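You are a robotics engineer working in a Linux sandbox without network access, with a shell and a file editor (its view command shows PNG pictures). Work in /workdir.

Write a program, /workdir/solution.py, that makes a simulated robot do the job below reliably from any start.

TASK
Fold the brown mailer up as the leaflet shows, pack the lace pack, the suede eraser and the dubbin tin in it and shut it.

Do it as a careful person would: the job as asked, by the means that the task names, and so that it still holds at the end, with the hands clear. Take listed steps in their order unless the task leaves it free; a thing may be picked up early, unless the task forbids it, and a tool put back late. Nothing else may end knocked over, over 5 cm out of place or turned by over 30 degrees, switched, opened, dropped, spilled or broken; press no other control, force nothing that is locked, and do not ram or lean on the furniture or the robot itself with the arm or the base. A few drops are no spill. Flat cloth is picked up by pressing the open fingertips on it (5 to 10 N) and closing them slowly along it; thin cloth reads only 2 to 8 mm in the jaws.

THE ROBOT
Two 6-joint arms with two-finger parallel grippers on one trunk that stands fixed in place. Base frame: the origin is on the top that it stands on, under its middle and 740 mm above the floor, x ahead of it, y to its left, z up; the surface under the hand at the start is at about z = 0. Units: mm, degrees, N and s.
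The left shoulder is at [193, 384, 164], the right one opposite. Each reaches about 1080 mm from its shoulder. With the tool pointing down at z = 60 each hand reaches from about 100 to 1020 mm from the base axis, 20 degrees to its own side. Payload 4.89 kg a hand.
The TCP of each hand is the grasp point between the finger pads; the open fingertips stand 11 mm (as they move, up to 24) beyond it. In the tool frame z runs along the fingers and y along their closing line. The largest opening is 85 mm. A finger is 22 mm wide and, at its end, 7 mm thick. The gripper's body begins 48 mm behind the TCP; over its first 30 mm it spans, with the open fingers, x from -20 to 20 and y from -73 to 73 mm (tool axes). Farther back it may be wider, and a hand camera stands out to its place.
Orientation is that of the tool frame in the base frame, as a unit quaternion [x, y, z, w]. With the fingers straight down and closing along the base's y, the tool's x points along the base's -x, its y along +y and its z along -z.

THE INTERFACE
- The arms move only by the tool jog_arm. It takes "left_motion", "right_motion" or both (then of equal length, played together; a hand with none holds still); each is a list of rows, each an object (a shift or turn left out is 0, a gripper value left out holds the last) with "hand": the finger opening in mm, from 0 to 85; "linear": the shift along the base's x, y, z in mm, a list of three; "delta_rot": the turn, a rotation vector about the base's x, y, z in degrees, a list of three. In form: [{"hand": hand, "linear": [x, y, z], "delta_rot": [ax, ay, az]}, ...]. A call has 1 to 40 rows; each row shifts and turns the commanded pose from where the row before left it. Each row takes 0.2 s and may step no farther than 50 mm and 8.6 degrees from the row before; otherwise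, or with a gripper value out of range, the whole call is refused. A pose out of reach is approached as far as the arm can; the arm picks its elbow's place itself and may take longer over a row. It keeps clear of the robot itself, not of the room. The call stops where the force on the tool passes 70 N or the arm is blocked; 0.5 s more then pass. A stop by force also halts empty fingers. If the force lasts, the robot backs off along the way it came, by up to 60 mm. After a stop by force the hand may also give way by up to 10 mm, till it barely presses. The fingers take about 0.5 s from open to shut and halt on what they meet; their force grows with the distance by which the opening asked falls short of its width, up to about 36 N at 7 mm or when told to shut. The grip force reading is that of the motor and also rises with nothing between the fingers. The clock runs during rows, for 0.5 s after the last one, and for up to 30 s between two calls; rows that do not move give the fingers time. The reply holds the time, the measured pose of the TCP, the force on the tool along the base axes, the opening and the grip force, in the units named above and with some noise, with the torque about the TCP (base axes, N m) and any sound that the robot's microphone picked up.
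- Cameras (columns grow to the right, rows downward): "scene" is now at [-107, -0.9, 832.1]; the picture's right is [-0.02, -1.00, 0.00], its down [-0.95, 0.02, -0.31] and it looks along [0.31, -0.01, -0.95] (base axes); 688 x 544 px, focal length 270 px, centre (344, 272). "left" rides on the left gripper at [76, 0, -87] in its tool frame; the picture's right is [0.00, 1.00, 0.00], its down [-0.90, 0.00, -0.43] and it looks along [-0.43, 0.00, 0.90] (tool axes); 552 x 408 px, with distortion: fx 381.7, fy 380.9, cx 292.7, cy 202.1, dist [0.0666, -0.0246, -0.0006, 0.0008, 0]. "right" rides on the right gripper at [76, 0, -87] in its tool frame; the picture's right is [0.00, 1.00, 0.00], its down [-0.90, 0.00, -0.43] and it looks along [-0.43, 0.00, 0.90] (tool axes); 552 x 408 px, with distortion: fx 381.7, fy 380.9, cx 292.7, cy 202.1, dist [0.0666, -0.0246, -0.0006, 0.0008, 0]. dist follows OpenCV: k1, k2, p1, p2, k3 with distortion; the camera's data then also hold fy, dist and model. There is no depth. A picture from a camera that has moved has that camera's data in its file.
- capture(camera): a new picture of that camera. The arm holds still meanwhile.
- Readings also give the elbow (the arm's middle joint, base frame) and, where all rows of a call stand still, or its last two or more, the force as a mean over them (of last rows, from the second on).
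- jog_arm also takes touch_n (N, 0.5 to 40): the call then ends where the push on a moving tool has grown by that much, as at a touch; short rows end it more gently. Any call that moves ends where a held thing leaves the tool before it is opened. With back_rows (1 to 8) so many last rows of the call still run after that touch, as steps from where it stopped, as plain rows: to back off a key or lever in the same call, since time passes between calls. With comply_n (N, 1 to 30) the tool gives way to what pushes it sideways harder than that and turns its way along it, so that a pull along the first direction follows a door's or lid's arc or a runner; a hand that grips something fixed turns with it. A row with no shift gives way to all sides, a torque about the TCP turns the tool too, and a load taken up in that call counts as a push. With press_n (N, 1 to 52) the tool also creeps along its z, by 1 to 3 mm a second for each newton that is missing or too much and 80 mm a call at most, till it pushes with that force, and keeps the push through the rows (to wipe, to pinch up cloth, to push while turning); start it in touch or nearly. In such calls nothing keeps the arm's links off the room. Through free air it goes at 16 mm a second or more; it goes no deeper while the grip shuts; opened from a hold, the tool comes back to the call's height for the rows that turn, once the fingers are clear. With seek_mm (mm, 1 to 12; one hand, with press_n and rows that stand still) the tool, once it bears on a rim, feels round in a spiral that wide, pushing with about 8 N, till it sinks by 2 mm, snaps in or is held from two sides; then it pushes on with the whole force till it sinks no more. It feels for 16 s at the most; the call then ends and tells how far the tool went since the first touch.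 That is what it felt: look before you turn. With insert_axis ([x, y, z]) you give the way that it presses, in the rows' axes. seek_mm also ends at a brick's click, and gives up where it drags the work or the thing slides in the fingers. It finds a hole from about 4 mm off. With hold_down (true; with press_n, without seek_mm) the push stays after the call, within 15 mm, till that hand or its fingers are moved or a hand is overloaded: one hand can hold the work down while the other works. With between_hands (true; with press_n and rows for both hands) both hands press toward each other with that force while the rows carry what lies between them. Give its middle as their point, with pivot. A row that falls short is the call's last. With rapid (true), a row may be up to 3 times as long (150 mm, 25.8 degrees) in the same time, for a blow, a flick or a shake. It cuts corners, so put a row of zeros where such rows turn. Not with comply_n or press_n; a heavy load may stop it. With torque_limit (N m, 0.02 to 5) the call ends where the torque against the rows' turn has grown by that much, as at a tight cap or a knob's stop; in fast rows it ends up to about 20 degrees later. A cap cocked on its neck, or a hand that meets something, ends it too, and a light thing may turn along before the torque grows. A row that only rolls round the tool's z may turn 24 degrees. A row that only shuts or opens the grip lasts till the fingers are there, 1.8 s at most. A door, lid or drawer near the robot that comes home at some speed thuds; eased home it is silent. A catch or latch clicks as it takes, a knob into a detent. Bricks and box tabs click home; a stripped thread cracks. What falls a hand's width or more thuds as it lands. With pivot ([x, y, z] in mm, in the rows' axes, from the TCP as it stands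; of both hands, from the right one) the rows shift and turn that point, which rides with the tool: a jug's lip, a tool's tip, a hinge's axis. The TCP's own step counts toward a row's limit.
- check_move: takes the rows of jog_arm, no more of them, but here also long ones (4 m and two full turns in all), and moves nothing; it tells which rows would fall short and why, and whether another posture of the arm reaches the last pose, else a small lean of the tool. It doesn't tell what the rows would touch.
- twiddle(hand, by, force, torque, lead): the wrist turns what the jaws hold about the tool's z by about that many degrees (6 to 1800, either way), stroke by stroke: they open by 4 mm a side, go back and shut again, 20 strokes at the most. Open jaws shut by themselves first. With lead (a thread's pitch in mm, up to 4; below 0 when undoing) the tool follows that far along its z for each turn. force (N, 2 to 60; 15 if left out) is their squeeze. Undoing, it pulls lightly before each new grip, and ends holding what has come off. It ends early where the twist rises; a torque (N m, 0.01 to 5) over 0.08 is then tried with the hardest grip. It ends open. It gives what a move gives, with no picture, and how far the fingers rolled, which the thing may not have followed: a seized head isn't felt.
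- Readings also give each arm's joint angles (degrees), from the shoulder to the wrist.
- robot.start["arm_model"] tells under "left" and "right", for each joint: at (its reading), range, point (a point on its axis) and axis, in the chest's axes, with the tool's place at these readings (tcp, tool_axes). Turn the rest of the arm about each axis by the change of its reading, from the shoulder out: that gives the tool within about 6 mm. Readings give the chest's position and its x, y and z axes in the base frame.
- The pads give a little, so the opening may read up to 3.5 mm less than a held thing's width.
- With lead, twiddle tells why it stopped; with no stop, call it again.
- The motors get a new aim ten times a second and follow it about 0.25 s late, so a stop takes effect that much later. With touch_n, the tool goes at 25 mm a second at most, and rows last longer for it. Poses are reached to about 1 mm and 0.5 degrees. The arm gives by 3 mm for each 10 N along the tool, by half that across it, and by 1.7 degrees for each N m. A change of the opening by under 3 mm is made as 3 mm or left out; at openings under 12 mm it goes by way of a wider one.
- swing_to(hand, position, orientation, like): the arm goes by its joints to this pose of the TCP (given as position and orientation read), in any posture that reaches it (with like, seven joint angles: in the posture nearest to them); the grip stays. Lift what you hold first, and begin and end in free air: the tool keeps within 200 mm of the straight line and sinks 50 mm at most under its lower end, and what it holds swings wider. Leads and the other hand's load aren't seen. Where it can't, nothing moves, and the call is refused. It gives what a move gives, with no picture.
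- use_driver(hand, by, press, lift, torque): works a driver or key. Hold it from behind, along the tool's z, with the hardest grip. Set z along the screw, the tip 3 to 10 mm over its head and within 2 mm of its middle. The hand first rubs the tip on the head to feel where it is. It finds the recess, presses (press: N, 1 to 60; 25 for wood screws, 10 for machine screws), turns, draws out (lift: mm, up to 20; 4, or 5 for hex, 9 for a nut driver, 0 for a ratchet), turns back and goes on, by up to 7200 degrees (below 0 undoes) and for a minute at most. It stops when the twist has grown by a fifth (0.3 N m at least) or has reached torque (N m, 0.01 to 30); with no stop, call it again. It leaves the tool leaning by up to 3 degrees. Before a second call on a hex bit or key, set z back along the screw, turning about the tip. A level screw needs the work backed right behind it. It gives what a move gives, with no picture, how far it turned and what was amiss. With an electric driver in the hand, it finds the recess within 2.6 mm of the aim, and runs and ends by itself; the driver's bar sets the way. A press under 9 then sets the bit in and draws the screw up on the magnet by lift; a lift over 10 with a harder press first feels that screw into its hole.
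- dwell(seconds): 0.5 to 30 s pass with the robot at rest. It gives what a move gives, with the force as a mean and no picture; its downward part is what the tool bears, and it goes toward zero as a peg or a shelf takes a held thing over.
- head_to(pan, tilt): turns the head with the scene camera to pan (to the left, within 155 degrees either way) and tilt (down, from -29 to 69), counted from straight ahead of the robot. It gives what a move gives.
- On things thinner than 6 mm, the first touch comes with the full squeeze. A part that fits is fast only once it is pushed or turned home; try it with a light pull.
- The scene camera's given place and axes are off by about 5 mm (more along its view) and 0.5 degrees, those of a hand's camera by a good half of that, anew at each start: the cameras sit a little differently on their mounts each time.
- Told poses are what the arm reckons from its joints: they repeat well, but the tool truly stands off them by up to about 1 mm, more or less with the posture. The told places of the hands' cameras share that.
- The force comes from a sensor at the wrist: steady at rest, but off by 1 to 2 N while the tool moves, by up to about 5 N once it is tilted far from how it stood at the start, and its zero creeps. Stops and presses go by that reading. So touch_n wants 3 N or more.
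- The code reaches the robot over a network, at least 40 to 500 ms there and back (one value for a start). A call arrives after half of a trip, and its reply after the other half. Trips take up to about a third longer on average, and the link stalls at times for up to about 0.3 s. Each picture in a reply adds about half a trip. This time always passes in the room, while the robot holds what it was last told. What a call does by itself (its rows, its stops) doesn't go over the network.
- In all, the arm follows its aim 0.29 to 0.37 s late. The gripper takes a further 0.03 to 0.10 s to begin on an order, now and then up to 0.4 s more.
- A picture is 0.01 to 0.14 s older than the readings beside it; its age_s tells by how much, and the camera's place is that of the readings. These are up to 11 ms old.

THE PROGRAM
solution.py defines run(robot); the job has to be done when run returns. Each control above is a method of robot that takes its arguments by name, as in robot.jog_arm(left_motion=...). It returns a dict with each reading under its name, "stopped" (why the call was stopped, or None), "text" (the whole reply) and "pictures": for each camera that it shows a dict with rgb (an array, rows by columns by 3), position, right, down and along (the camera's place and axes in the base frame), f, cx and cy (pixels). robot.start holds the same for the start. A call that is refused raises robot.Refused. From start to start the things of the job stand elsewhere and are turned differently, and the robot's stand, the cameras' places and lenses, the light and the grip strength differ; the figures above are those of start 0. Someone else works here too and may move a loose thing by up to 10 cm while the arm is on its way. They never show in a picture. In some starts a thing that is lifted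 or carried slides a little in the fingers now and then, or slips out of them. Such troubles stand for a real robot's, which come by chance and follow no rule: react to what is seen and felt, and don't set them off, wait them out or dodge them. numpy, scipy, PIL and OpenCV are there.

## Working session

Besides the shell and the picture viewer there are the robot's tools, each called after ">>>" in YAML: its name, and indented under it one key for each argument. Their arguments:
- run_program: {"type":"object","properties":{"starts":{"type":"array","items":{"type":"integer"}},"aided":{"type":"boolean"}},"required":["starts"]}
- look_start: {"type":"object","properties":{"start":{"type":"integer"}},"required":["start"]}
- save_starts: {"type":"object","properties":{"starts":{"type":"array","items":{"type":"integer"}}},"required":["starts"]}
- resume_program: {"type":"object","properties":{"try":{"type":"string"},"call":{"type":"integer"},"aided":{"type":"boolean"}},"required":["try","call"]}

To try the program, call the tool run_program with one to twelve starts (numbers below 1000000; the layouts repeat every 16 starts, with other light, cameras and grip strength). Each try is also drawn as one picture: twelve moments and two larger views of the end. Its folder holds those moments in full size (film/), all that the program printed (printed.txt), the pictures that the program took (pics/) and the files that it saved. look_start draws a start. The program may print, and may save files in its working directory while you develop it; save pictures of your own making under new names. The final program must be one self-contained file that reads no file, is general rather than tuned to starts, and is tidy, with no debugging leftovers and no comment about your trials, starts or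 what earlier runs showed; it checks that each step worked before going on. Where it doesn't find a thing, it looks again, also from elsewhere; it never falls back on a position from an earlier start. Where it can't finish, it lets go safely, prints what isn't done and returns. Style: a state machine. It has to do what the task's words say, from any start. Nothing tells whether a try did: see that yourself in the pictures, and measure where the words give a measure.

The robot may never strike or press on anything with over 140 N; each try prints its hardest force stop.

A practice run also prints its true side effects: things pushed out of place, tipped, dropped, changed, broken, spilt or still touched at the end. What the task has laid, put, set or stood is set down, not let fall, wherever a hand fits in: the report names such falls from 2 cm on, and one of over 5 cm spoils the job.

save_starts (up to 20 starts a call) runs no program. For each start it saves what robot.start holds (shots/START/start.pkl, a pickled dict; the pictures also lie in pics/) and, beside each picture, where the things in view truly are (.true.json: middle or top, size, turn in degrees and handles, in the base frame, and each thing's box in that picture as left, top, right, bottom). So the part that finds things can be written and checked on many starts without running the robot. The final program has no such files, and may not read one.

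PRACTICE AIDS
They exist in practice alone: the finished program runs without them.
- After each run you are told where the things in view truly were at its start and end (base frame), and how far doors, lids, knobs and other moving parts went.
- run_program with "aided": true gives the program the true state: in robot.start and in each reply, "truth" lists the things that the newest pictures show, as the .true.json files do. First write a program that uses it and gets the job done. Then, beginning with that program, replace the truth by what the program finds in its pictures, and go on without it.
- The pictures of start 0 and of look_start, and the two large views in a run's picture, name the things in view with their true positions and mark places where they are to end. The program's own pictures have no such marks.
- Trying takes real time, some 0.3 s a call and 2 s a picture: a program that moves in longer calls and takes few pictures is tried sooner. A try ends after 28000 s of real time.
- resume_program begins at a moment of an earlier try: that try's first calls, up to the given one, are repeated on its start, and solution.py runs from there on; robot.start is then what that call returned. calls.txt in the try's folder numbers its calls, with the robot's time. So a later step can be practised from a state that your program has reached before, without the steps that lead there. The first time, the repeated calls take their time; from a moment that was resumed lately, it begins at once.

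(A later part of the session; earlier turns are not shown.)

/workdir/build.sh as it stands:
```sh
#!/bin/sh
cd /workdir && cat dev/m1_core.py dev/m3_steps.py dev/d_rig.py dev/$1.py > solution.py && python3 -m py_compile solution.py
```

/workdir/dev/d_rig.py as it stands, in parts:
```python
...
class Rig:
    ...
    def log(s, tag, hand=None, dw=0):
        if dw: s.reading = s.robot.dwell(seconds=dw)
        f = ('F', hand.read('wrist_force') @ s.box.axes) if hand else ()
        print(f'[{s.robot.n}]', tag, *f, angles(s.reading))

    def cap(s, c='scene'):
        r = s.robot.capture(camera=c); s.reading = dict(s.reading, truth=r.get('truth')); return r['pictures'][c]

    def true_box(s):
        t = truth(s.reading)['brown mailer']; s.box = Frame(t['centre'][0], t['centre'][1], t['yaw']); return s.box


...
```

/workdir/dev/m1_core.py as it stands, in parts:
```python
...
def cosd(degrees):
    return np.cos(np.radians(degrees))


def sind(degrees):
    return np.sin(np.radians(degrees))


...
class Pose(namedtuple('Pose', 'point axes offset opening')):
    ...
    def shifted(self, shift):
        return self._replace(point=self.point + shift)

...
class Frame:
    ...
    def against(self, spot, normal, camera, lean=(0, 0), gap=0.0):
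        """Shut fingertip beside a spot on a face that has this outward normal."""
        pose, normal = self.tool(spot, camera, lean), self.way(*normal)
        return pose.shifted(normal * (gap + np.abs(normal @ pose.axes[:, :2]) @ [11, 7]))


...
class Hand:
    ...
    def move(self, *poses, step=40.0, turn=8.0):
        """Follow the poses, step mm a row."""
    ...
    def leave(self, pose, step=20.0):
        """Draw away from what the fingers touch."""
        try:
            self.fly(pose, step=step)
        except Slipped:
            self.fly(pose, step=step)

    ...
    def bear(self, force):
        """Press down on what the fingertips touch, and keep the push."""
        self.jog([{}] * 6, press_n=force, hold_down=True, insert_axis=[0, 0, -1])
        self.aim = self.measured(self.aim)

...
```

```bash
cd /workdir; ls; ls dev runs
```

```text
__pycache__
build.sh
dev
pics
runs
shots
solution.py
start0
tmp
dev:
base.py
d_rig.py
e1.py
e2.py
e3.py
geo.py
kin.py
lay.py
m1_core.py
m3_steps.py
mont.py
p1.py
p2.py
p3.py
p4.py
p5.py
p6.py
p7.py
p8.py
t1.py
t2.py
t3.py
tools.py

runs:
002_start1
003_start0
004_start0
005_start0
006_start0
007_start0
008_start0
009_start0
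010_start0
011_start0
012_start7
013_start0
014_start0
015_start0
016_start0
017_start0
018_start0
019_start0
020_start0
021_start0
022_start0
023_start0
```

```bash
cd /workdir; cat dev/m1_core.py; cat dev/m3_steps.py; cat dev/d_rig.py; cat dev/e3.py
```

```text
"""Fold the mailer, pack the three goods and shut the lid."""
from collections import namedtuple

import cv2
import numpy as np
from scipy.optimize import least_squares
from scipy.spatial.transform import Rotation

X, Y, Z = np.eye(3)
LEFT, RIGHT = -1, 1


class Failed(Exception):
    """A step did not work and cannot be mended."""


class Slipped(Failed):
    """The fingers lost what they held."""


# ---------------------------------------------------------------- poses

def vec(*values):
    return np.array(values, float)


def unit(v):
    return v / np.linalg.norm(v)


def cosd(degrees):
    return np.cos(np.radians(degrees))


def sind(degrees):
    return np.sin(np.radians(degrees))


def bearing(azimuth, tilt=90):
    """Unit vector that leans from the vertical by tilt toward an azimuth."""
    return vec(cosd(azimuth) * sind(tilt), sind(azimuth) * sind(tilt), cosd(tilt))


def fingertip(opening):
    """How far the fingertips stand beyond the TCP."""
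    return np.interp(opening, [0, 20, 40, 60, 85], [23.8, 23.9, 22.5, 18.9, 10.8])


class Pose(namedtuple('Pose', 'point axes offset opening')):
    """A point of the tool (offset, in tool axes) at a place, with the jaws' opening."""

    @property
    def tcp(self):
        return self.point - self.axes @ self.offset

    def shifted(self, shift):
        return self._replace(point=self.point + shift)

    def at_height(self, z):
        return self.shifted((z - self.point[2]) * Z)


class Frame:
    """A frame on the table; side LEFT mirrors it, so one stroke serves both sides."""

    def __init__(self, x, y, yaw, z=0.0, side=RIGHT):
        self.x, self.y, self.yaw, self.z = x, y, yaw, z
        self.origin = vec(x, y, z)
        self.axes = np.column_stack([side * bearing(yaw), bearing(yaw + 90), Z])

    def mirrored(self, side):
        return Frame(self.x, self.y, self.yaw, self.z, side)

    def point(self, u, v, z):
        return self.origin + self.axes @ vec(u, v, z)

    def way(self, u, v, z):
        return self.axes @ vec(u, v, z)

    def local(self, point):
        return (point - self.origin) @ self.axes

    def tool(self, tip, camera, lean=(0, 0), lead=0.0, opening=0.0):
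        """Fingertip at tip, wrist leaning (azimuth, tilt), camera toward an azimuth.

        lead moves the reference point along the tool's x, to an edge of the fingertip."""
        z = -self.axes @ bearing(*lean)
        x = self.axes @ bearing(camera)
        x = unit(x - z * (x @ z))
        return Pose(self.point(*tip), np.column_stack([x, np.cross(z, x), z]),
                    vec(lead, 0, fingertip(opening)), opening)

    def against(self, spot, normal, camera, lean=(0, 0), gap=0.0):
        """Shut fingertip beside a spot on a face that has this outward normal."""
        pose, normal = self.tool(spot, camera, lean), self.way(*normal)
        return pose.shifted(normal * (gap + np.abs(normal @ pose.axes[:, :2]) @ [11, 7]))


BASE = Frame(0, 0, 0)


# ---------------------------------------------------------------- hands

class Hand:
    """One arm, moved along lists of poses."""

    def __init__(self, rig, name):
        self.rig, self.name = rig, name
        self.aim = self.measured()._replace(opening=rig.reading[name + '_opening'])

    def read(self, what):
        return np.array(self.rig.reading[f'{self.name}_{what}'], float)

    def measured(self, like=None):
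        """The pose that the arm reports, referred to the same tool point as like."""
        axes = Rotation.from_quat(self.read('orientation')).as_matrix()
        offset, opening = (like.offset, like.opening) if like else (np.zeros(3), 0.0)
        return Pose(self.read('position') + axes @ offset, axes, offset, opening)

    def rows(self, poses, step, turn):
        rows, last = [], self.aim
        for pose in poses:
            start = last.tcp + last.axes @ pose.offset
            spin = Rotation.from_matrix(pose.axes @ last.axes.T).as_rotvec(degrees=True)
            count = int(max(np.linalg.norm(pose.point - start) / step, np.linalg.norm(spin) / turn)) + 1
            tcp = last.tcp
            for share in np.arange(1, count + 1) / count:
                axes = Rotation.from_rotvec(spin * share, degrees=True).as_matrix() @ last.axes
                reached = start + share * (pose.point - start) - axes @ pose.offset
                opening = last.opening + share * (pose.opening - last.opening)
                rows.append({'linear': (reached - tcp).tolist(), 'delta_rot': (spin / count).tolist(),
                             'hand': float(np.clip(opening, 0, 85))})
                tcp = reached
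            last = pose
        return rows

    def jog(self, rows, **options):
        self.rig.reading = self.rig.robot.jog_arm(**{self.name + '_motion': rows}, **options)
        return self.rig.reading['stopped']

    def move(self, *poses, step=40.0, turn=8.0):
        """Follow the poses, step mm a row."""
        rows = self.rows(poses, step, turn)
        for first in range(0, len(rows), 40):
            stopped = self.jog(rows[first:first + 40])
            if stopped:
                self.aim = self.measured(poses[-1])
                raise (Slipped if 'left the tool' in stopped else Failed)(f'{self.name} arm {stopped}')
        self.aim = poses[-1]

    def leave(self, pose, step=20.0):
        """Draw away from what the fingers touch."""
        try:
            self.fly(pose, step=step)
        except Slipped:
            self.fly(pose, step=step)

    def fly(self, *poses, step=40.0):
        """Move to a pose in free air and check that the arm got there."""
        for _ in range(3):
            self.move(*poses, step=step)
            goal, self.aim = poses[-1], self.measured(poses[-1])
            if np.linalg.norm(self.aim.point - goal.point) < 1.2:
                return
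            poses = [goal]
        if np.linalg.norm(self.aim.point - goal.point) > 4:
            raise Failed(f'the {self.name} arm cannot reach {goal.point.round()}')

    def feel(self, pose, force=3.0, step=1.0):
        """Move toward the pose till the tool touches; the point reached, or None."""
        touched = self.jog(self.rows([pose], step, 8.0)[:40], touch_n=force)
        self.aim = self.measured(pose)
        return self.aim.point if touched else None

    def bear(self, force):
        """Press down on what the fingertips touch, and keep the push."""
        self.jog([{}] * 6, press_n=force, hold_down=True, insert_axis=[0, 0, -1])
        self.aim = self.measured(self.aim)

    def hold(self, pose, force):
        """Come down on the card and keep it pressed to the table."""
        self.fly(pose.shifted(12 * Z))
        if self.feel(pose.shifted(-8 * Z), 4) is None:
            raise Failed('there is no card to hold')
        self.bear(force)

    def preload(self, way, force):
        """Advance till the fingertip presses on what it touches with this force."""
        idle = self.read('wrist_force') @ way
        for _ in range(7):
            lack = force + self.read('wrist_force') @ way - idle
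            if lack < 0.7:
                return
            self.move(self.aim.shifted(way * np.clip(0.4 * lack, 1, 2.5)), step=1)

    def slide(self, points, force):
        """Drag what the fingertip presses on through the points."""
        rows = self.rows([self.aim._replace(point=p).at_height(self.aim.point[2]) for p in points], 2.5, 8.0)
        for first in range(0, len(rows), 40):
            stopped = self.jog(rows[first:first + 40], press_n=force, hold_down=True, insert_axis=[0, 0, -1])
            if stopped:
                break
        self.aim = self.measured(self.aim)
        return stopped


# ---------------------------------------------------------------- strokes

HIGH = 300.0
HOLD_SPOT = (20, -10, 3.2)


def friction_lift(hand, place, start, edge, path):
    """Put the fingertip on the table beside a cut edge, press on the edge, and carry it up."""


def lift_lid(r, B):
    L, R = r.left, r.right; M = B.mirrored(LEFT)
    hold = B.tool((40, -8, 7), -130, (-130, 18), opening=70)
    R.fly(R.aim._replace(opening=70).at_height(HIGH), hold.at_height(250))
    R.hold(hold, 50); r.log('held', R)
    v0 = 248
    P = lambda u, v, z, lean=0: M.tool((u, v, z), 0, (0, lean), lead=-11)
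    L.fly(BASE.tool((330, 400, 280), 180), P(85, v0, 250), P(85, v0, 10))
    z0 = L.feel(P(85, v0, -6))[2]
    L.move(P(85, v0, z0 + .3))
    u0 = M.local(L.feel(P(62, v0, z0 + .3), step=.7))[0]; print(z0, u0)
    L.preload(M.way(-1, 0, 0), 7); u1 = M.local(L.aim.point)[0]; print(u1)
    rad = v0 - 3 - 51.5
    arc = lambda a: P(np.interp(a, [50, 100], [u1, u1 + 1.5]), 54.5 + rad * cosd(a) + 1.3 * sind(a), z0 + 1.6 + rad * sind(a) - 1.3 * cosd(a), np.interp(a, [15, 60], [0, 14]))
    L.move(arc(0), step=2); r.cap(); r.log('pre', L)
    for a in (26, 52, 78, 104):
        L.move(*[arc(q) for q in np.arange(a - 24, a + .1, 2)]); r.log(a, L)
    L.move(*[arc(q) for q in np.arange(102, 49, -2)]); r.log('down', L)
    L.move(L.aim.shifted(M.way(30, 0, 0)), step=5); r.log('free', L, 2)
    L.fly(L.aim.shifted(M.way(80, 0, 0)).at_height(HIGH))


def drag_first(r, B, goal):
    L, R = r.left, r.right
    R.leave(R.aim.shifted(40 * Z)); r.cap(); B = r.true_box()
    R.hold(B.tool(HOLD_SPOT, 0, (-120, 20)), 7); r.log('light', R)
    print(R.slide([goal.point(*HOLD_SPOT)], 7)); r.log('dragged', R)
    R.bear(4)
    r.cap(); B = r.true_box()
    pin = R.measured(R.aim).point
    hold = B.tool((-208, 0, 3.2), 180, (180, 10))
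    L.fly(hold.at_height(200)); L.hold(hold, 9)
    turn = goal.yaw - B.yaw; a = L.aim
    print(L.slide([pin + Rotation.from_rotvec(Z * q, degrees=True).apply(a.point - pin) for q in np.linspace(0, turn, 6)], 9)); r.log('turned', L); r.log('pin', R)
    L.bear(30); r.log('hold', L)
    R.leave(R.aim.shifted(40 * Z)); R.fly(R.aim.at_height(HIGH))


def crease_back(r, B, top):
    R = r.right
    end = lambda a, cam, tilt: (lambda p: p.shifted(p.axes[:, 2] * 24))(B.against((10, 51.5 + 241 * cosd(a), 1.6 + 241 * sind(a)), (0, 1, 0), cam, (90, tilt)))
    face = lambda a, rad, cam, tilt: B.against((10, 51.5 + rad * cosd(a) + 1.6 * sind(a), 1.6 + rad * sind(a) - 1.6 * cosd(a)), (0, sind(a), -cosd(a)), cam, (90, tilt))
    start = B.tool((10, 280, 112), 0)
    R.fly(start.at_height(HIGH), start); r.log('behind', R)
    R.move(end(40, 0, 0), end(50, 20, 8), end(60, 45, 20), end(72, 70, 34), step=12); r.log('72', R)
    for a, rad in ((76, 190), (82, 150), (90, 105), (97, 56)):
        R.move(face(a, rad, 70, 36), step=10); r.log((a, rad), R)
    R.move(*[face(a, 54, 70, np.interp(a, [100, 150], [33, 0])) for a in np.linspace(100, top, 12)], step=8); r.log('top', R, .5)
    R.move(*[face(a, 54, 70, np.interp(a, [75, 100, 150], [45, 33, 0])) for a in np.linspace(top, 75, 16)], step=8); r.log('back', R, 2)


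class Counter:
    def __init__(s, robot): s.r, s.n, s.start, s.Refused = robot, 0, robot.start, robot.Refused
    def __getattr__(s, k):
        f = getattr(s.r, k)
        def g(**kw):
            s.n += 1; return f(**kw)
        return g


def truth(rep):
    return {t['name'].replace('brown mailer ', ''): t for t in rep.get('truth') or []}


def angles(rep):
    T = truth(rep); s = ''
    if 'brown mailer' in T: t = T['brown mailer']; s = f"M{t['centre']} y{t['yaw']} t{t['tilt']} | "
    return s + ' '.join(f"{''.join(w[0] for w in n.split()).upper()}={t['now']:.0f}" for n, t in sorted(T.items()) if 'now' in t and 'door' not in n and abs(t['now']) > .7)


class Rig:
    def __init__(s, robot):
        s.robot = Counter(robot); s.reading = robot.start
        if 'left_position' not in s.reading: s.reading = s.robot.dwell(seconds=0.5)
        s.left, s.right = Hand(s, 'left'), Hand(s, 'right'); s.box = BASE

    def log(s, tag, hand=None, dw=0):
        if dw: s.reading = s.robot.dwell(seconds=dw)
        f = ('F', hand.read('wrist_force') @ s.box.axes) if hand else ()
        print(f'[{s.robot.n}]', tag, *f, angles(s.reading))

    def cap(s, c='scene'):
        r = s.robot.capture(camera=c); s.reading = dict(s.reading, truth=r.get('truth')); return r['pictures'][c]

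    def true_box(s):
        t = truth(s.reading)['brown mailer']; s.box = Frame(t['centre'][0], t['centre'][1], t['yaw']); return s.box


np.set_printoptions(precision=1, suppress=True)
def run(robot):
    r = Rig(robot); L, R = r.left, r.right
    B = r.box = Frame(153, -126, -92.2)
    lift_lid(r, B)
    drag_first(r, B, Frame(205, -115, -84))
    r.cap(); B = r.true_box(); r.log('P1')
    crease_back(r, B, 160)
    r.cap()
```

```bash
cd /workdir; cat dev/geo.py; cat dev/kin.py; cat dev/t3.py; cat dev/tools.py; cat dev/mont.py; cat runs/023_start0/printed.txt; ls runs/023_start0/*
```

```text
import numpy as np
from scipy.spatial.transform import Rotation as Rot
import kin
A=lambda *v: np.array(v,float)
EAR=[(0,3),(43,3),(47,7),(47,61),(24,74.5),(0,74.5)]
WING=[(0,3),(20,7),(37,16),(52,29),(65.5,45),(65.5,70),(0,96)]
FLAP=[(0,-72.5),(46,-72.5),(58,-69),(65.5,-61),(68.5,-50),(68.5,50),(65.5,61),(58,69),(46,72.5),(0,72.5)]
def rect(l,w,w2=None): w2=w2 or w; return [(0,-w),(l,-w2),(l,w2),(0,w)]
def panels(a):
    """name -> (origin, e1 (away from hinge), e2 (along hinge), n (inner face), polygon)"""
    g=lambda k: np.radians(a.get(k,0.)); P={}
    def add(name,o,d,e,n,poly):
        t=g(name); d,n=np.cos(t)*d+np.sin(t)*n,np.cos(t)*n-np.sin(t)*d
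        P[name]=(o,d,e,n,np.array(poly,float)); return o,d,e,n
    U,V,Z=np.eye(3); c=1.6*Z
    add('floor',c-88*U,U,V,Z,rect(176,51.5))
    for w,s in (('B',1),('F',-1)):
        o,d,e,n=add(w,c+s*51.5*V,s*V,U,Z,rect(75.5,85))
        for q,t in (('L',-1),('R',1)): add(q+w+'E',o+t*85*U,t*U,d,n,EAR)
        if w=='B':
            o,d,e,n=add('lid',o+75.5*d,d,U,n,rect(99.5,77.5))
            for q,t in (('L',-1),('R',1)): add(q+'W',o+t*77.5*U,t*U,d,n,WING)
            add('flap',o+99.5*d,d,U,n,FLAP)
    for q,t in (('L',-1),('R',1)):
        o,d,e,n=add(q+'O',c+t*88*U,t*U,V,Z,rect(76,53.5))
        o,d,e,n=add(q+'T',o+76*d,d,V,n,rect(6.5,49))
        add(q+'I',o+6.5*d,d,V,n,rect(74,49,46.5))
    return P
def pdist(pan,X):
    o,d,e,n,poly=pan; r=X-o; q=np.stack([r@d,r@e],-1); h=np.abs(r@n)
    a=poly; b=np.roll(poly,-1,0); ab=b-a
    w=q[:,None]-a[None]; t=np.clip((w*ab).sum(-1)/(ab*ab).sum(-1),0,1)
    D=np.linalg.norm(w-t[...,None]*ab,axis=-1).min(1)
    cr=ab[None,:,0]*w[...,1]-ab[None,:,1]*w[...,0]
    D[(cr>=0).all(1)|(cr<=0).all(1)]=0
    return np.where(D>0,np.hypot(D,np.maximum(h-1.6,0)),h-1.6)
def boxpts(x,y,z,st=6):
    ax=[np.linspace(a,b,max(2,int(np.ceil(abs(b-a)/st))+1)) for a,b in (x,y,z)]
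    G=np.stack(np.meshgrid(*ax,indexing='ij'),-1); m=np.ones(G.shape[:3],bool); m[1:-1,1:-1,1:-1]=0
    return G[m]
_c={}
def grip(g):
    g=round(g)
    if g in _c: return _c[g]
    w=g/2; tz=kin.tipz(g); parts={}
    f=[];k=[]
    ky=np.interp(g,[0,40,85],[63,72,75]); kz=np.interp(g,[0,40,85],[-62,-70,-80])
    for s in (1,-1):
        f+=[boxpts((-11,11),(s*w,s*(w+7)),(tz-37,tz),4),boxpts((-9,9),(s*(w+7),s*(w+12.5)),(tz-37,tz-7),5)]
        for t in np.linspace(0,1,7):
            y=(1-t)*(w+25)+t*ky; z=(1-t)*(tz-42)+t*kz
            k.append(boxpts((-17,17),(s*(y-20),s*y),(z-4,z+2),9))
        k.append(boxpts((-19.5,19.5),(s*w,s*(w+20)),(tz-50,tz-38),7))
    parts['fin']=np.vstack(f); parts['link']=np.vstack(k)
    parts['palm']=boxpts((-20,20),(-45,45),(-100,-48),10)
    t=np.radians(np.arange(0,360,15))
    parts['body']=np.vstack([np.stack([r*np.cos(t),r*np.sin(t),z+0*t],-1) for z,r in [(-80,30),(-90,36)]+[(z,39) for z in range(-100,-285,-12)]])
    parts['cam']=np.vstack([boxpts((72,100),(-22,22),(-115,-80),8),boxpts((38,80),(-12,12),(-125,-108),10)])
    parts['lamp']=boxpts((-56,-38),(-16,16),(-120,-82),7)
    names=np.concatenate([[n]*len(p) for n,p in parts.items()])
    _c[g]=(np.vstack(list(parts.values())),names); return _c[g]
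def clear(p,R,g,ang,skip=(),tipskip=(),tipr=14):
    """min clearance of the gripper (pose in the box frame) to each panel"""
    X0,names=grip(g); X=p+X0@R.T; out=[]; tz=kin.tipz(g)
    for n,pan in panels(ang).items():
        if n in skip: continue
        D=pdist(pan,X)
        if n in tipskip: D=np.where(X0[:,2]>tz-tipr,99,D)
        i=D.argmin(); out.append((round(float(D[i]),1),n,str(names[i])))
    m=names!='fin'; i=X[m,2].argmin(); out.append((round(float(X[m,2][i]),1),'table',str(names[m][i])))
    return sorted(out)
def leaflet(c,yaw):
    a=np.radians(yaw); U=A(np.cos(a),np.sin(a),0); V=A(-np.sin(a),np.cos(a),0); t=np.radians(54)
    d=np.cos(t)*V+np.sin(t)*A(0,0,1); L=265/np.sin(t)
    return (A(c[0],c[1],133)-d*L/2,d,U,np.cross(U,d),np.array(rect(L,210),float))
LAY=[((152,-126),-92,(542,-4),-85),((160,-94),-93,(609,-25),-91),((153,-85),-69,(582,-55),-81),((162,-84),-58,(558,-74),-95),((137,-126),-79,(600,-42),-95),((149,-125),-92,(586,-92),-86),((167,-70),-126,(570,-106),-105),((109,-130),-95,(600,-126),-92),((174,-50),-82,(603,-7),-97),((150,-106),-107,(566,18),-85),((101,-147),-99,(597,-6),-84),((130,-126),-83,(532,-146),-90),((170,-10),-122,(597,-64),-84),((145,-105),-70,(546,-118),-82),((147,-128),-128,(569,-101),-93),((165,-76),-104,(562,-31),-86)]
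LEAF=[leaflet(l[2],l[3]) for l in LAY]
def armcheck(hand,p,R,g=0,leaves=LEAF):
    r=kin.arm(hand,p,R,g)
    if r is None: return None
    q,caps=r
    X=np.vstack([p+grip(g)[0][::3]@R.T]); lf=min(pdist(l,X).min() for l in leaves)
    for k,a,b,rad in caps:
        if k in('w1','w2','w3','fa'):
            Y=a+np.linspace(0,1,6)[:,None]*(b-a); lf=min(lf,min(pdist(l,Y).min() for l in leaves)-rad)
    low=min(min(a[2],b[2])-rad for k,a,b,rad in caps if k in('w1','w2','w3','fa'))
    return dict(q=q.round(),self=kin.selfclear(caps),post=kin.pairs([c for c in caps if c[0] not in('sh','base')],kin.POST),leaf=round(float(lf)),low=round(low),caps=caps)
if __name__=='__main__':
    for k,l in enumerate(LEAF):
        print(k,(l[0]+210*l[2]).round(),(l[0]-210*l[2]).round())
import numpy as np
Z=np.array([0,0,1.]); MIR=np.array([1,-1,1.])
def ik(hand,p,R,flip=1):
    """returns (q deg[6], capsules list) or None"""
    p=np.asarray(p,float); t=R[:,2].copy(); x=R[:,0].copy()
    if hand=='left': p=p*MIR; t=t*MIR; x=x*MIR
    B=np.array([60,-420,163.5]); W3=p-242*t; r=W3-B; rho=np.hypot(r[0],r[1])
    if rho<135: return None
    q1=np.arctan2(r[1],r[0])-np.arcsin(134/rho)
    d=np.array([np.cos(q1),np.sin(q1),0]); n=np.array([-d[1],d[0],0])
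    e5=np.cross(t,n); s=np.linalg.norm(e5); e5=flip*e5/s
    q6=flip*np.arctan2(s,t@n)
    W2=W3-100*e5; a=(W2-B)@d; h=W2[2]-B[2]; L=np.hypot(a,h)
    c=(L*L-425**2-392**2)/(2*425*392)
    if abs(c)>1: return None
    q4=np.arccos(c); q2=np.arctan2(a,h)-np.arctan2(392*np.sin(q4),425+392*np.cos(q4))
    e2=np.sin(q2)*d+np.cos(q2)*Z; e3=np.sin(q2+q4)*d+np.cos(q2+q4)*Z
    q5=q2+q4+np.pi/2-np.arctan2(e5@d,e5@Z)
    q5=(np.degrees(q5)+76.5)%360-76.5
    q7=np.arctan2(np.cross(-e5,x)@t,-e5@x)
    S=B+138*n; E=S+425*e2-131*n; W1=E+392*e3
    caps=[('sh',B-100*Z,B+20*Z,60),('ua0',S-100*n,S+20*n,60),('ua',S,S+400*e2,50),('el',E+20*n,E+140*n,55),('fa',E+10*e3,E+390*e3,38),
          ('w1',W1-20*n,W1+120*n,40),('w2',W2-20*e5,W2+100*e5,40),('w3',W3-20*t,W3+60*t,40),('body',W3+60*t,W3+125*t,39),('base',B*[1,1,0],B*[1,1,0]+20*Z,75)]
    if hand=='left': caps=[(k,a*MIR,b*MIR,r) for k,a,b,r in caps]
    return np.array([np.degrees(q1),np.degrees(q2),np.degrees(q4),q5,np.degrees(q6),np.degrees(q7)]),caps
def tipz(g): return np.interp(g,[0,20,40,60,85],[23.8,23.9,22.5,18.9,10.8])
def handcaps(p,R,g=0):
    w=g/2; tz=tipz(g); ky=np.interp(g,[0,40,85],[56,64,65]); kz=np.interp(g,[0,40,85],[-60,-70,-85])
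    L=[('cam',(86,-6,-98),(86,6,-98),19),('lamp',(-45,-5,-92),(-45,5,-108),13),('palm',(0,-20,-75),(0,20,-75),22)]
    for s in (1,-1):
        L+=[('fin',(0,s*(w+4),tz-9),(0,s*(w+6),tz-40),11),('link',(0,s*(w+18),tz-46),(0,s*ky,kz),15)]
    return [(k,p+R@np.array(a,float),p+R@np.array(b,float),r) for k,a,b,r in L]
def segdist(a0,a1,b0,b1):
    d1=a1-a0; d2=b1-b0; r=a0-b0
    a=(d1*d1).sum(-1); e=(d2*d2).sum(-1); f=(d2*r).sum(-1); c=(d1*r).sum(-1); b=(d1*d2).sum(-1)
    den=a*e-b*b; s=np.clip((b*f-c*e)/np.maximum(den,1e-9),0,1)
    t=np.clip((b*s+f)/e,0,1); s=np.clip((b*t-c)/a,0,1)
    return np.linalg.norm(a0+d1*s[...,None]-b0-d2*t[...,None],axis=-1)
def pairs(A,B):
    a0=np.array([c[1] for c in A],float)[:,None]; a1=np.array([c[2] for c in A],float)[:,None]; ar=np.array([c[3] for c in A])[:,None]
    b0=np.array([c[1] for c in B],float)[None]; b1=np.array([c[2] for c in B],float)[None]; br=np.array([c[3] for c in B])[None]
    D=segdist(a0,a1,b0,b1)-ar-br; i,j=np.unravel_index(D.argmin(),D.shape)
    return round(float(D[i,j]),0),A[i][0]+'-'+B[j][0]
POST=[('post',np.array([0,0,0.]),np.array([0,0,60.]),45),('brk',np.array([-60,0,120.]),np.array([35,0,120.]),24),('pole',np.array([0,0,120.]),np.array([-130,0,650.]),22),('pole2',np.array([-130,0,650.]),np.array([-130,0,850.]),50)]
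def arm(hand,p,R,g=0,flip=1):
    r=ik(hand,p,R,flip)
    if r is None: return None
    return r[0],r[1]+handcaps(np.asarray(p,float),R,g)
def selfclear(caps):
    near=[c for c in caps if c[0] in('sh','ua0','ua','base')]
    far=[c for c in caps if c[0] not in('sh','ua0','ua','base','el','fa')]
    a=pairs(far,near)
    b=pairs([c for c in far if c[0] not in ('w1','w2')],[c for c in caps if c[0]=='fa'])
    c=pairs([c for c in caps if c[0]=='fa'],[c for c in caps if c[0] in('sh','base','ua0')])
    return min(a,b,c)
from base import *
import geo,kin,itertools
def lean(az,t):
    a,t=np.radians([az,t]); return A(np.cos(a)*np.sin(t),np.sin(a)*np.sin(t),np.cos(t))
def az(a): return lean(a,90)
def show(tag,h,B,tip,back,cam,ang,g=0,lead=(0,0),**kw):
    p,R=tool(A(*tip),back,cam,lead=lead,g=g)
    r=geo.armcheck(h,B.P(*p),B.R@R,g)
    c=geo.clear(p,R,g,ang,**kw)[:2]
    print(tag,h,'el',r['q'][2],'q6',r['q'][4],'q7',r['q'][5],'self',r['self'],'post',r['post'],'leaf',r['leaf'],'low',r['low'],c) if r else print(tag,'no ik')
if __name__=='__main__':
  for x0 in (260,280,300):
    B=Blank((x0,-85),-90); print(x0)
    up=dict(B=90,F=90)
    show('RBE start','right',B,(122,66,12),lean(0,42),az(0),up,skip=('RO',))
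    show('RBE start','right',B,(122,66,12),lean(45,33),az(45),up,skip=('RO',))
    show('RBE start','right',B,(122,66,12),lean(90,25),az(90),up,skip=('RO',))
    show('RFE start','right',B,(122,-66,12),lean(90,0),az(-90),up,skip=('RO',))
    show('RFE start','right',B,(122,-66,12),lean(-90,12),az(-90),up,skip=('RO',))
    show('hold','right',B,(160,20,3.2),lean(90,8),az(90),up,g=60,skip=('RO','RT','RI'))
    show('Flift','left',B,(-30,-128,0.5),lean(90,0),az(-90),dict(B=90),lead=(-11,0),skip=('F',))
    show('Flift','left',B,(30,-128,0.5),lean(90,0),az(-90),dict(B=90),lead=(-11,0),skip=('F',))
    show('Flift','left',B,(30,-128,0.5),lean(90,0),az(180),dict(B=90),lead=(0,7),skip=('F',))
    show('ROlift','right',B,(150,-54,0.5),lean(90,0),az(-90),dict(B=90,F=90,RFE=90,RBE=90),lead=(-11,0),skip=('RO',))
    show('ROlift','right',B,(150,54,0.5),lean(90,0),az(90),dict(B=90,F=90,RFE=90,RBE=90),lead=(-11,0),skip=('RO',))
    show('ROlift','right',B,(150,54,0.5),lean(90,15),az(90),dict(B=90,F=90,RFE=90,RBE=90),lead=(-11,0),skip=('RO',))
import numpy as np, cv2, json, glob
from PIL import Image
def load(f):
    d=json.load(open(f.replace('.png','.json'))); d['rgb']=np.array(Image.open(f).convert('RGB')); return d
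def project(pic,P):
    d=np.asarray(P,float)-np.asarray(pic['position'])
    z=d@np.asarray(pic['along']); x=d@np.asarray(pic['right'])/z; y=d@np.asarray(pic['down'])/z
    if pic.get('dist') is not None:
        k1,k2,p1,p2,k3=pic['dist']; r=x*x+y*y; r=np.minimum(r,1.6); g=1+r*(k1+r*(k2+r*k3))
        x,y=x*g+2*p1*x*y+p2*(r+2*x*x), y*g+p1*(r+2*y*y)+2*p2*x*y
    return np.stack([pic['cx']+pic['f']*x, pic['cy']+pic.get('fy',pic['f'])*y],-1)
def ortho(pic,c,yaw,ur,vr,s,z):
    # u to the right of the picture, v up
    a=np.radians(yaw); U=np.array([np.cos(a),np.sin(a),0]); V=np.array([-np.sin(a),np.cos(a),0])
    u=np.arange(ur[0],ur[1],1/s); v=np.arange(vr[1],vr[0],-1/s)
    P=np.array([c[0],c[1],z])+u[None,:,None]*U+v[:,None,None]*V
    q=project(pic,P).astype(np.float32)
    return cv2.remap(pic['rgb'],q[...,0],q[...,1],cv2.INTER_CUBIC)
def grid(im,ur,vr,s,st=10):
    im=im.copy(); o=im.copy()
    for u in range(int(np.ceil(ur[0]/st))*st,int(ur[1]),st):
        x=int(round((u-ur[0])*s)); cv2.line(o,(x,0),(x,im.shape[0]),(0,0,255) if u%50 else (255,0,0),1)
    for v in range(int(np.ceil(vr[0]/st))*st,int(vr[1]),st):
        y=int(round((vr[1]-v)*s)); cv2.line(o,(0,y),(im.shape[1],y),(0,0,255) if v%50 else (255,0,0),1)
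    im=cv2.addWeighted(im,.8,o,.2,0)
    for u in range(int(np.ceil(ur[0]/50))*50,int(ur[1]),50): cv2.putText(im,str(u),(int((u-ur[0])*s),12),0,.45,(255,0,0))
    for v in range(int(np.ceil(vr[0]/50))*50,int(vr[1]),50): cv2.putText(im,str(v),(0,int((vr[1]-v)*s)),0,.45,(255,0,0))
    return im
import sys
from PIL import Image, ImageDraw
def mont(files, out, cols=3, scale=1.0, rot=False):
    ims=[Image.open(f).convert('RGB') for f in files]
    if rot: ims=[i.rotate(180) for i in ims]
    ims=[i.resize((int(i.width*scale),int(i.height*scale)),Image.LANCZOS) for i in ims]
    w=max(i.width for i in ims); h=max(i.height for i in ims)
    W=Image.new('RGB',(w*min(cols,len(ims)),h*((len(ims)+cols-1)//cols)))
    for k,i in enumerate(ims):
        ImageDraw.Draw(i).text((3,3),files[k].split('/')[-1],fill=(255,0,0))
        W.paste(i,((k%cols)*w,(k//cols)*h))
    W.save(out)
if __name__=='__main__':
    out=sys.argv[1]; cols=int(sys.argv[2]); scale=float(sys.argv[3]); fs=sys.argv[4:]
    r = fs[0]=='rot'
    mont(fs[1:] if r else fs,out,cols,scale,r)
[4] held F [ 7.6  4.8 49.6] M[152.0, -126.0, 2.0] y-92.0 t0 | 
-0.24674684773229671 75.01153063437546
68.01153063437546
[14] pre F [-5.8  2.5  0.4] M[152.0, -125.0, 2.0] y-93.0 t0 | 
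[15] 26 F [-3.4 -0.5 -0.5] M[152.0, -125.0, 2.0] y-93.0 t0 | BW=19 L=10
[16] 52 F [-6.9  2.4  0.3] M[152.0, -125.0, 2.0] y-93.0 t0 | BW=45 L=10
[17] 78 F [-8.   1.5  1.8] M[152.0, -125.0, 2.0] y-93.0 t0 | BW=70 L=10
[18] 104 F [-10.9   0.3   4.2] M[152.0, -125.0, 2.0] y-93.0 t0 | BW=96 L=10
[19] down F [-3.9 -1.6 -1.9] M[153.0, -125.0, 2.0] y-93.0 t0 | BW=48 L=1 TF=2
[21] free F [0.7 0.  0.1] M[152.0, -125.0, 2.0] y-93.0 t0 | BW=40 TF=1
[28] light F [ 1.1 -0.   7. ] M[152.0, -125.0, 2.0] y-93.0 t0 | BW=40
None
[29] dragged F [ 0.5 -3.2  7.3] M[188.0, -118.0, 2.0] y-94.0 t0 | BW=38
None
[36] turned F [-1.   4.1  7.9] M[187.0, -119.0, 2.0] y-89.0 t0 | BW=37
[36] pin F [ 0.1 -1.1  3.9] M[187.0, -119.0, 2.0] y-89.0 t0 | BW=37
[37] hold F [-4.3  1.3 29.4] M[187.0, -119.0, 2.0] y-89.0 t0 | BW=37
[41] P1 M[187.0, -119.0, 2.0] y-89.0 t0 | BW=37 TF=1
[42] behind F [-0.6  1.6  0.3] M[187.0, -119.0, 2.0] y-89.0 t0 | TF=1
[43] 72 F [ 0.3  1.8 -1.3] M[187.0, -119.0, 2.0] y-89.0 t0 | BW=72 L=3 TF=1
[44] (76, 190) F [-0.4  1.6 -0.4] M[187.0, -120.0, 2.0] y-89.0 t0 | BW=73 L=4 TF=1
[45] (82, 150) F [ 0.2  2.4 -0.4] M[187.0, -120.0, 2.0] y-89.0 t0 | BW=80 L=4 TF=1
[46] (90, 105) F [1.  3.1 0.2] M[186.0, -120.0, 2.0] y-89.0 t0 | BW=88 L=4 TF=1
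[47] (97, 56) F [-0.2  3.5  0.8] M[186.0, -120.0, 2.0] y-89.0 t0 | BW=95 L=1 TF=1
[49] top F [ 0.7  6.4 24. ] M[180.0, -120.0, 2.0] y-91.0 t0 | BW=147 LBE=-21 L=1 RBE=-21
[51] back F [ 0.4  0.9 -0.7] M[180.0, -120.0, 2.0] y-91.0 t0 | BW=76 LBE=-9 L=1 RBE=-9 TF=1
runs/023_start0/calls.txt
runs/023_start0/film.png
runs/023_start0/printed.txt
runs/023_start0/solution.py

runs/023_start0/film:
00_0s.png
01_17s.png
02_30s.png
03_37s.png
04_50s.png
05_59s.png
06_73s.png
07_82s.png
08_95s.png
09_103s.png
10_118s.png
11_120s.png

runs/023_start0/pics:
000_left.json
000_left.png
000_right.json
000_right.png
000_scene.json
000_scene.png
018_scene.json
018_scene.png
033_scene.json
033_scene.png
041_scene.json
041_scene.png
054_scene.json
054_scene.png
068_scene.json
068_scene.png
```

View /workdir/runs/023_start0/film.png

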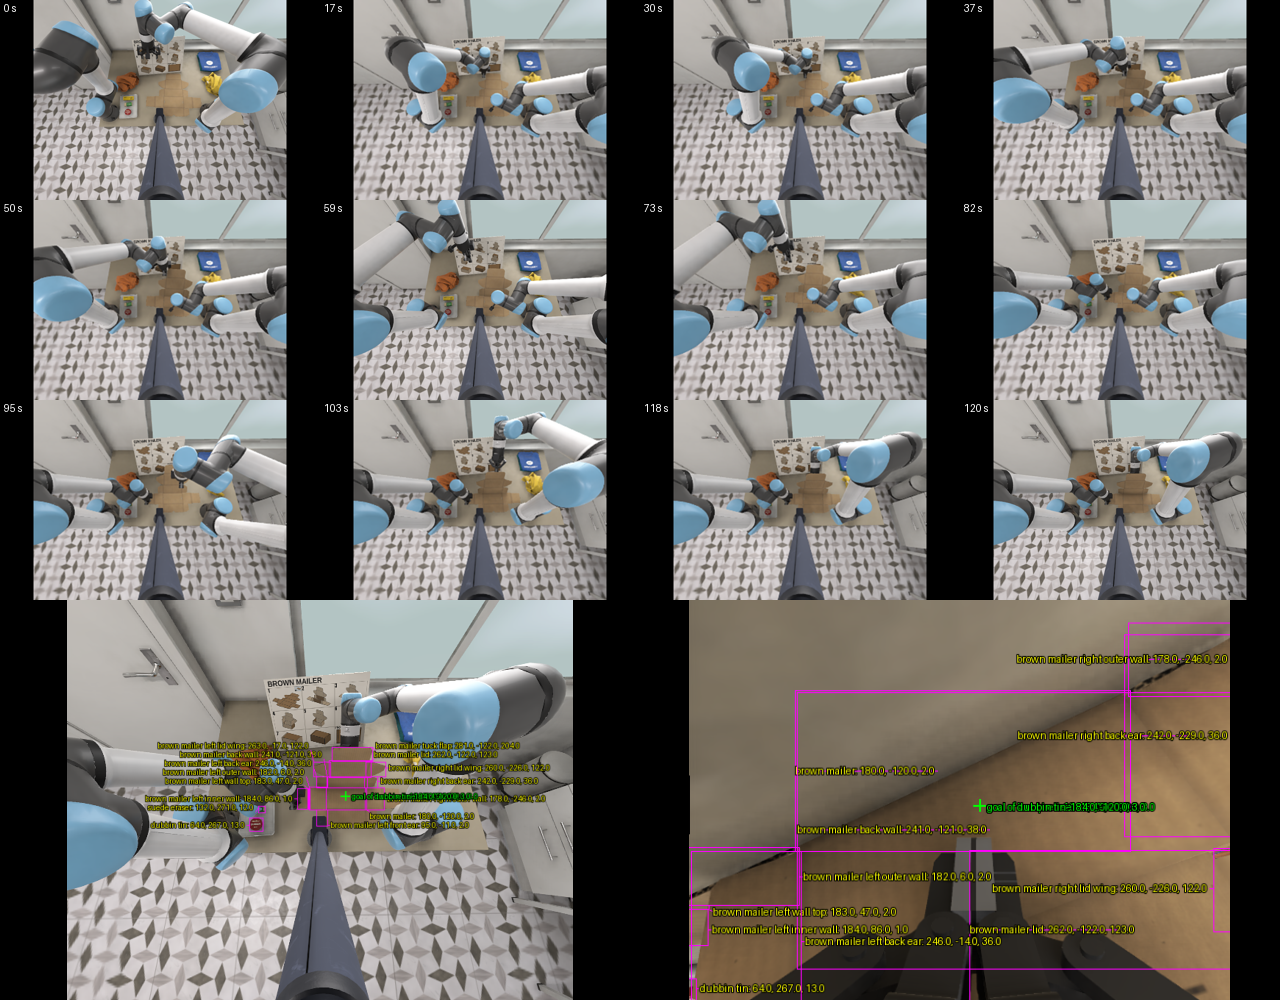

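```bash
cd /workdir; tail -8 runs/023_start0/calls.txt | cut -c1-200; cat > dev/e4.py <<'EOF'
def run(robot):
    r = Rig(robot); L, R = r.left, r.right
    r.cap(); B = r.true_box(); r.log('P1')
    face = lambda a, rad, cam, tilt: B.against((10, 51.5 + rad * cosd(a) + 1.6 * sind(a), 1.6 + rad * sind(a) - 1.6 * cosd(a)), (0, sind(a), -cosd(a)), cam, (90, tilt))
    at = lambda a: face(a, 58, 70, np.interp(a, [75, 100, 150], [45, 33, 0]))
    R.aim = R.aim._replace(opening=0)
    for a in (110, 120, 126, 132, 138, 144):
        R.move(at(a - 3), at(a), step=8); r.log(a, R, .5)
    for f in (10, 20, 30, 40, 50):
        R.bear(f); R.bear(f); r.log(f, R)
    R.leave(R.aim.shifted(15 * Z))
    R.move(*[at(a) for a in np.linspace(140, 75, 16)], step=8); r.log('back', R, 2)
    R.move(*[at(a) for a in np.linspace(75, 144, 16)], step=8)
    R.bear(50); R.bear(50); r.log('again', R, 20)
    R.leave(R.aim.shifted(15 * Z))
    R.move(*[at(a) for a in np.linspace(140, 75, 16)], step=8); r.log('back', R, 2)
EOF
./build.sh e4
```

```text
45 106.0 s jog_arm
46 107.7 s jog_arm
47 109.5 s jog_arm
48 112.6 s jog_arm
49 113.7 s dwell
50 117.7 s jog_arm
51 120.3 s dwell
52 120.3 s capture
```

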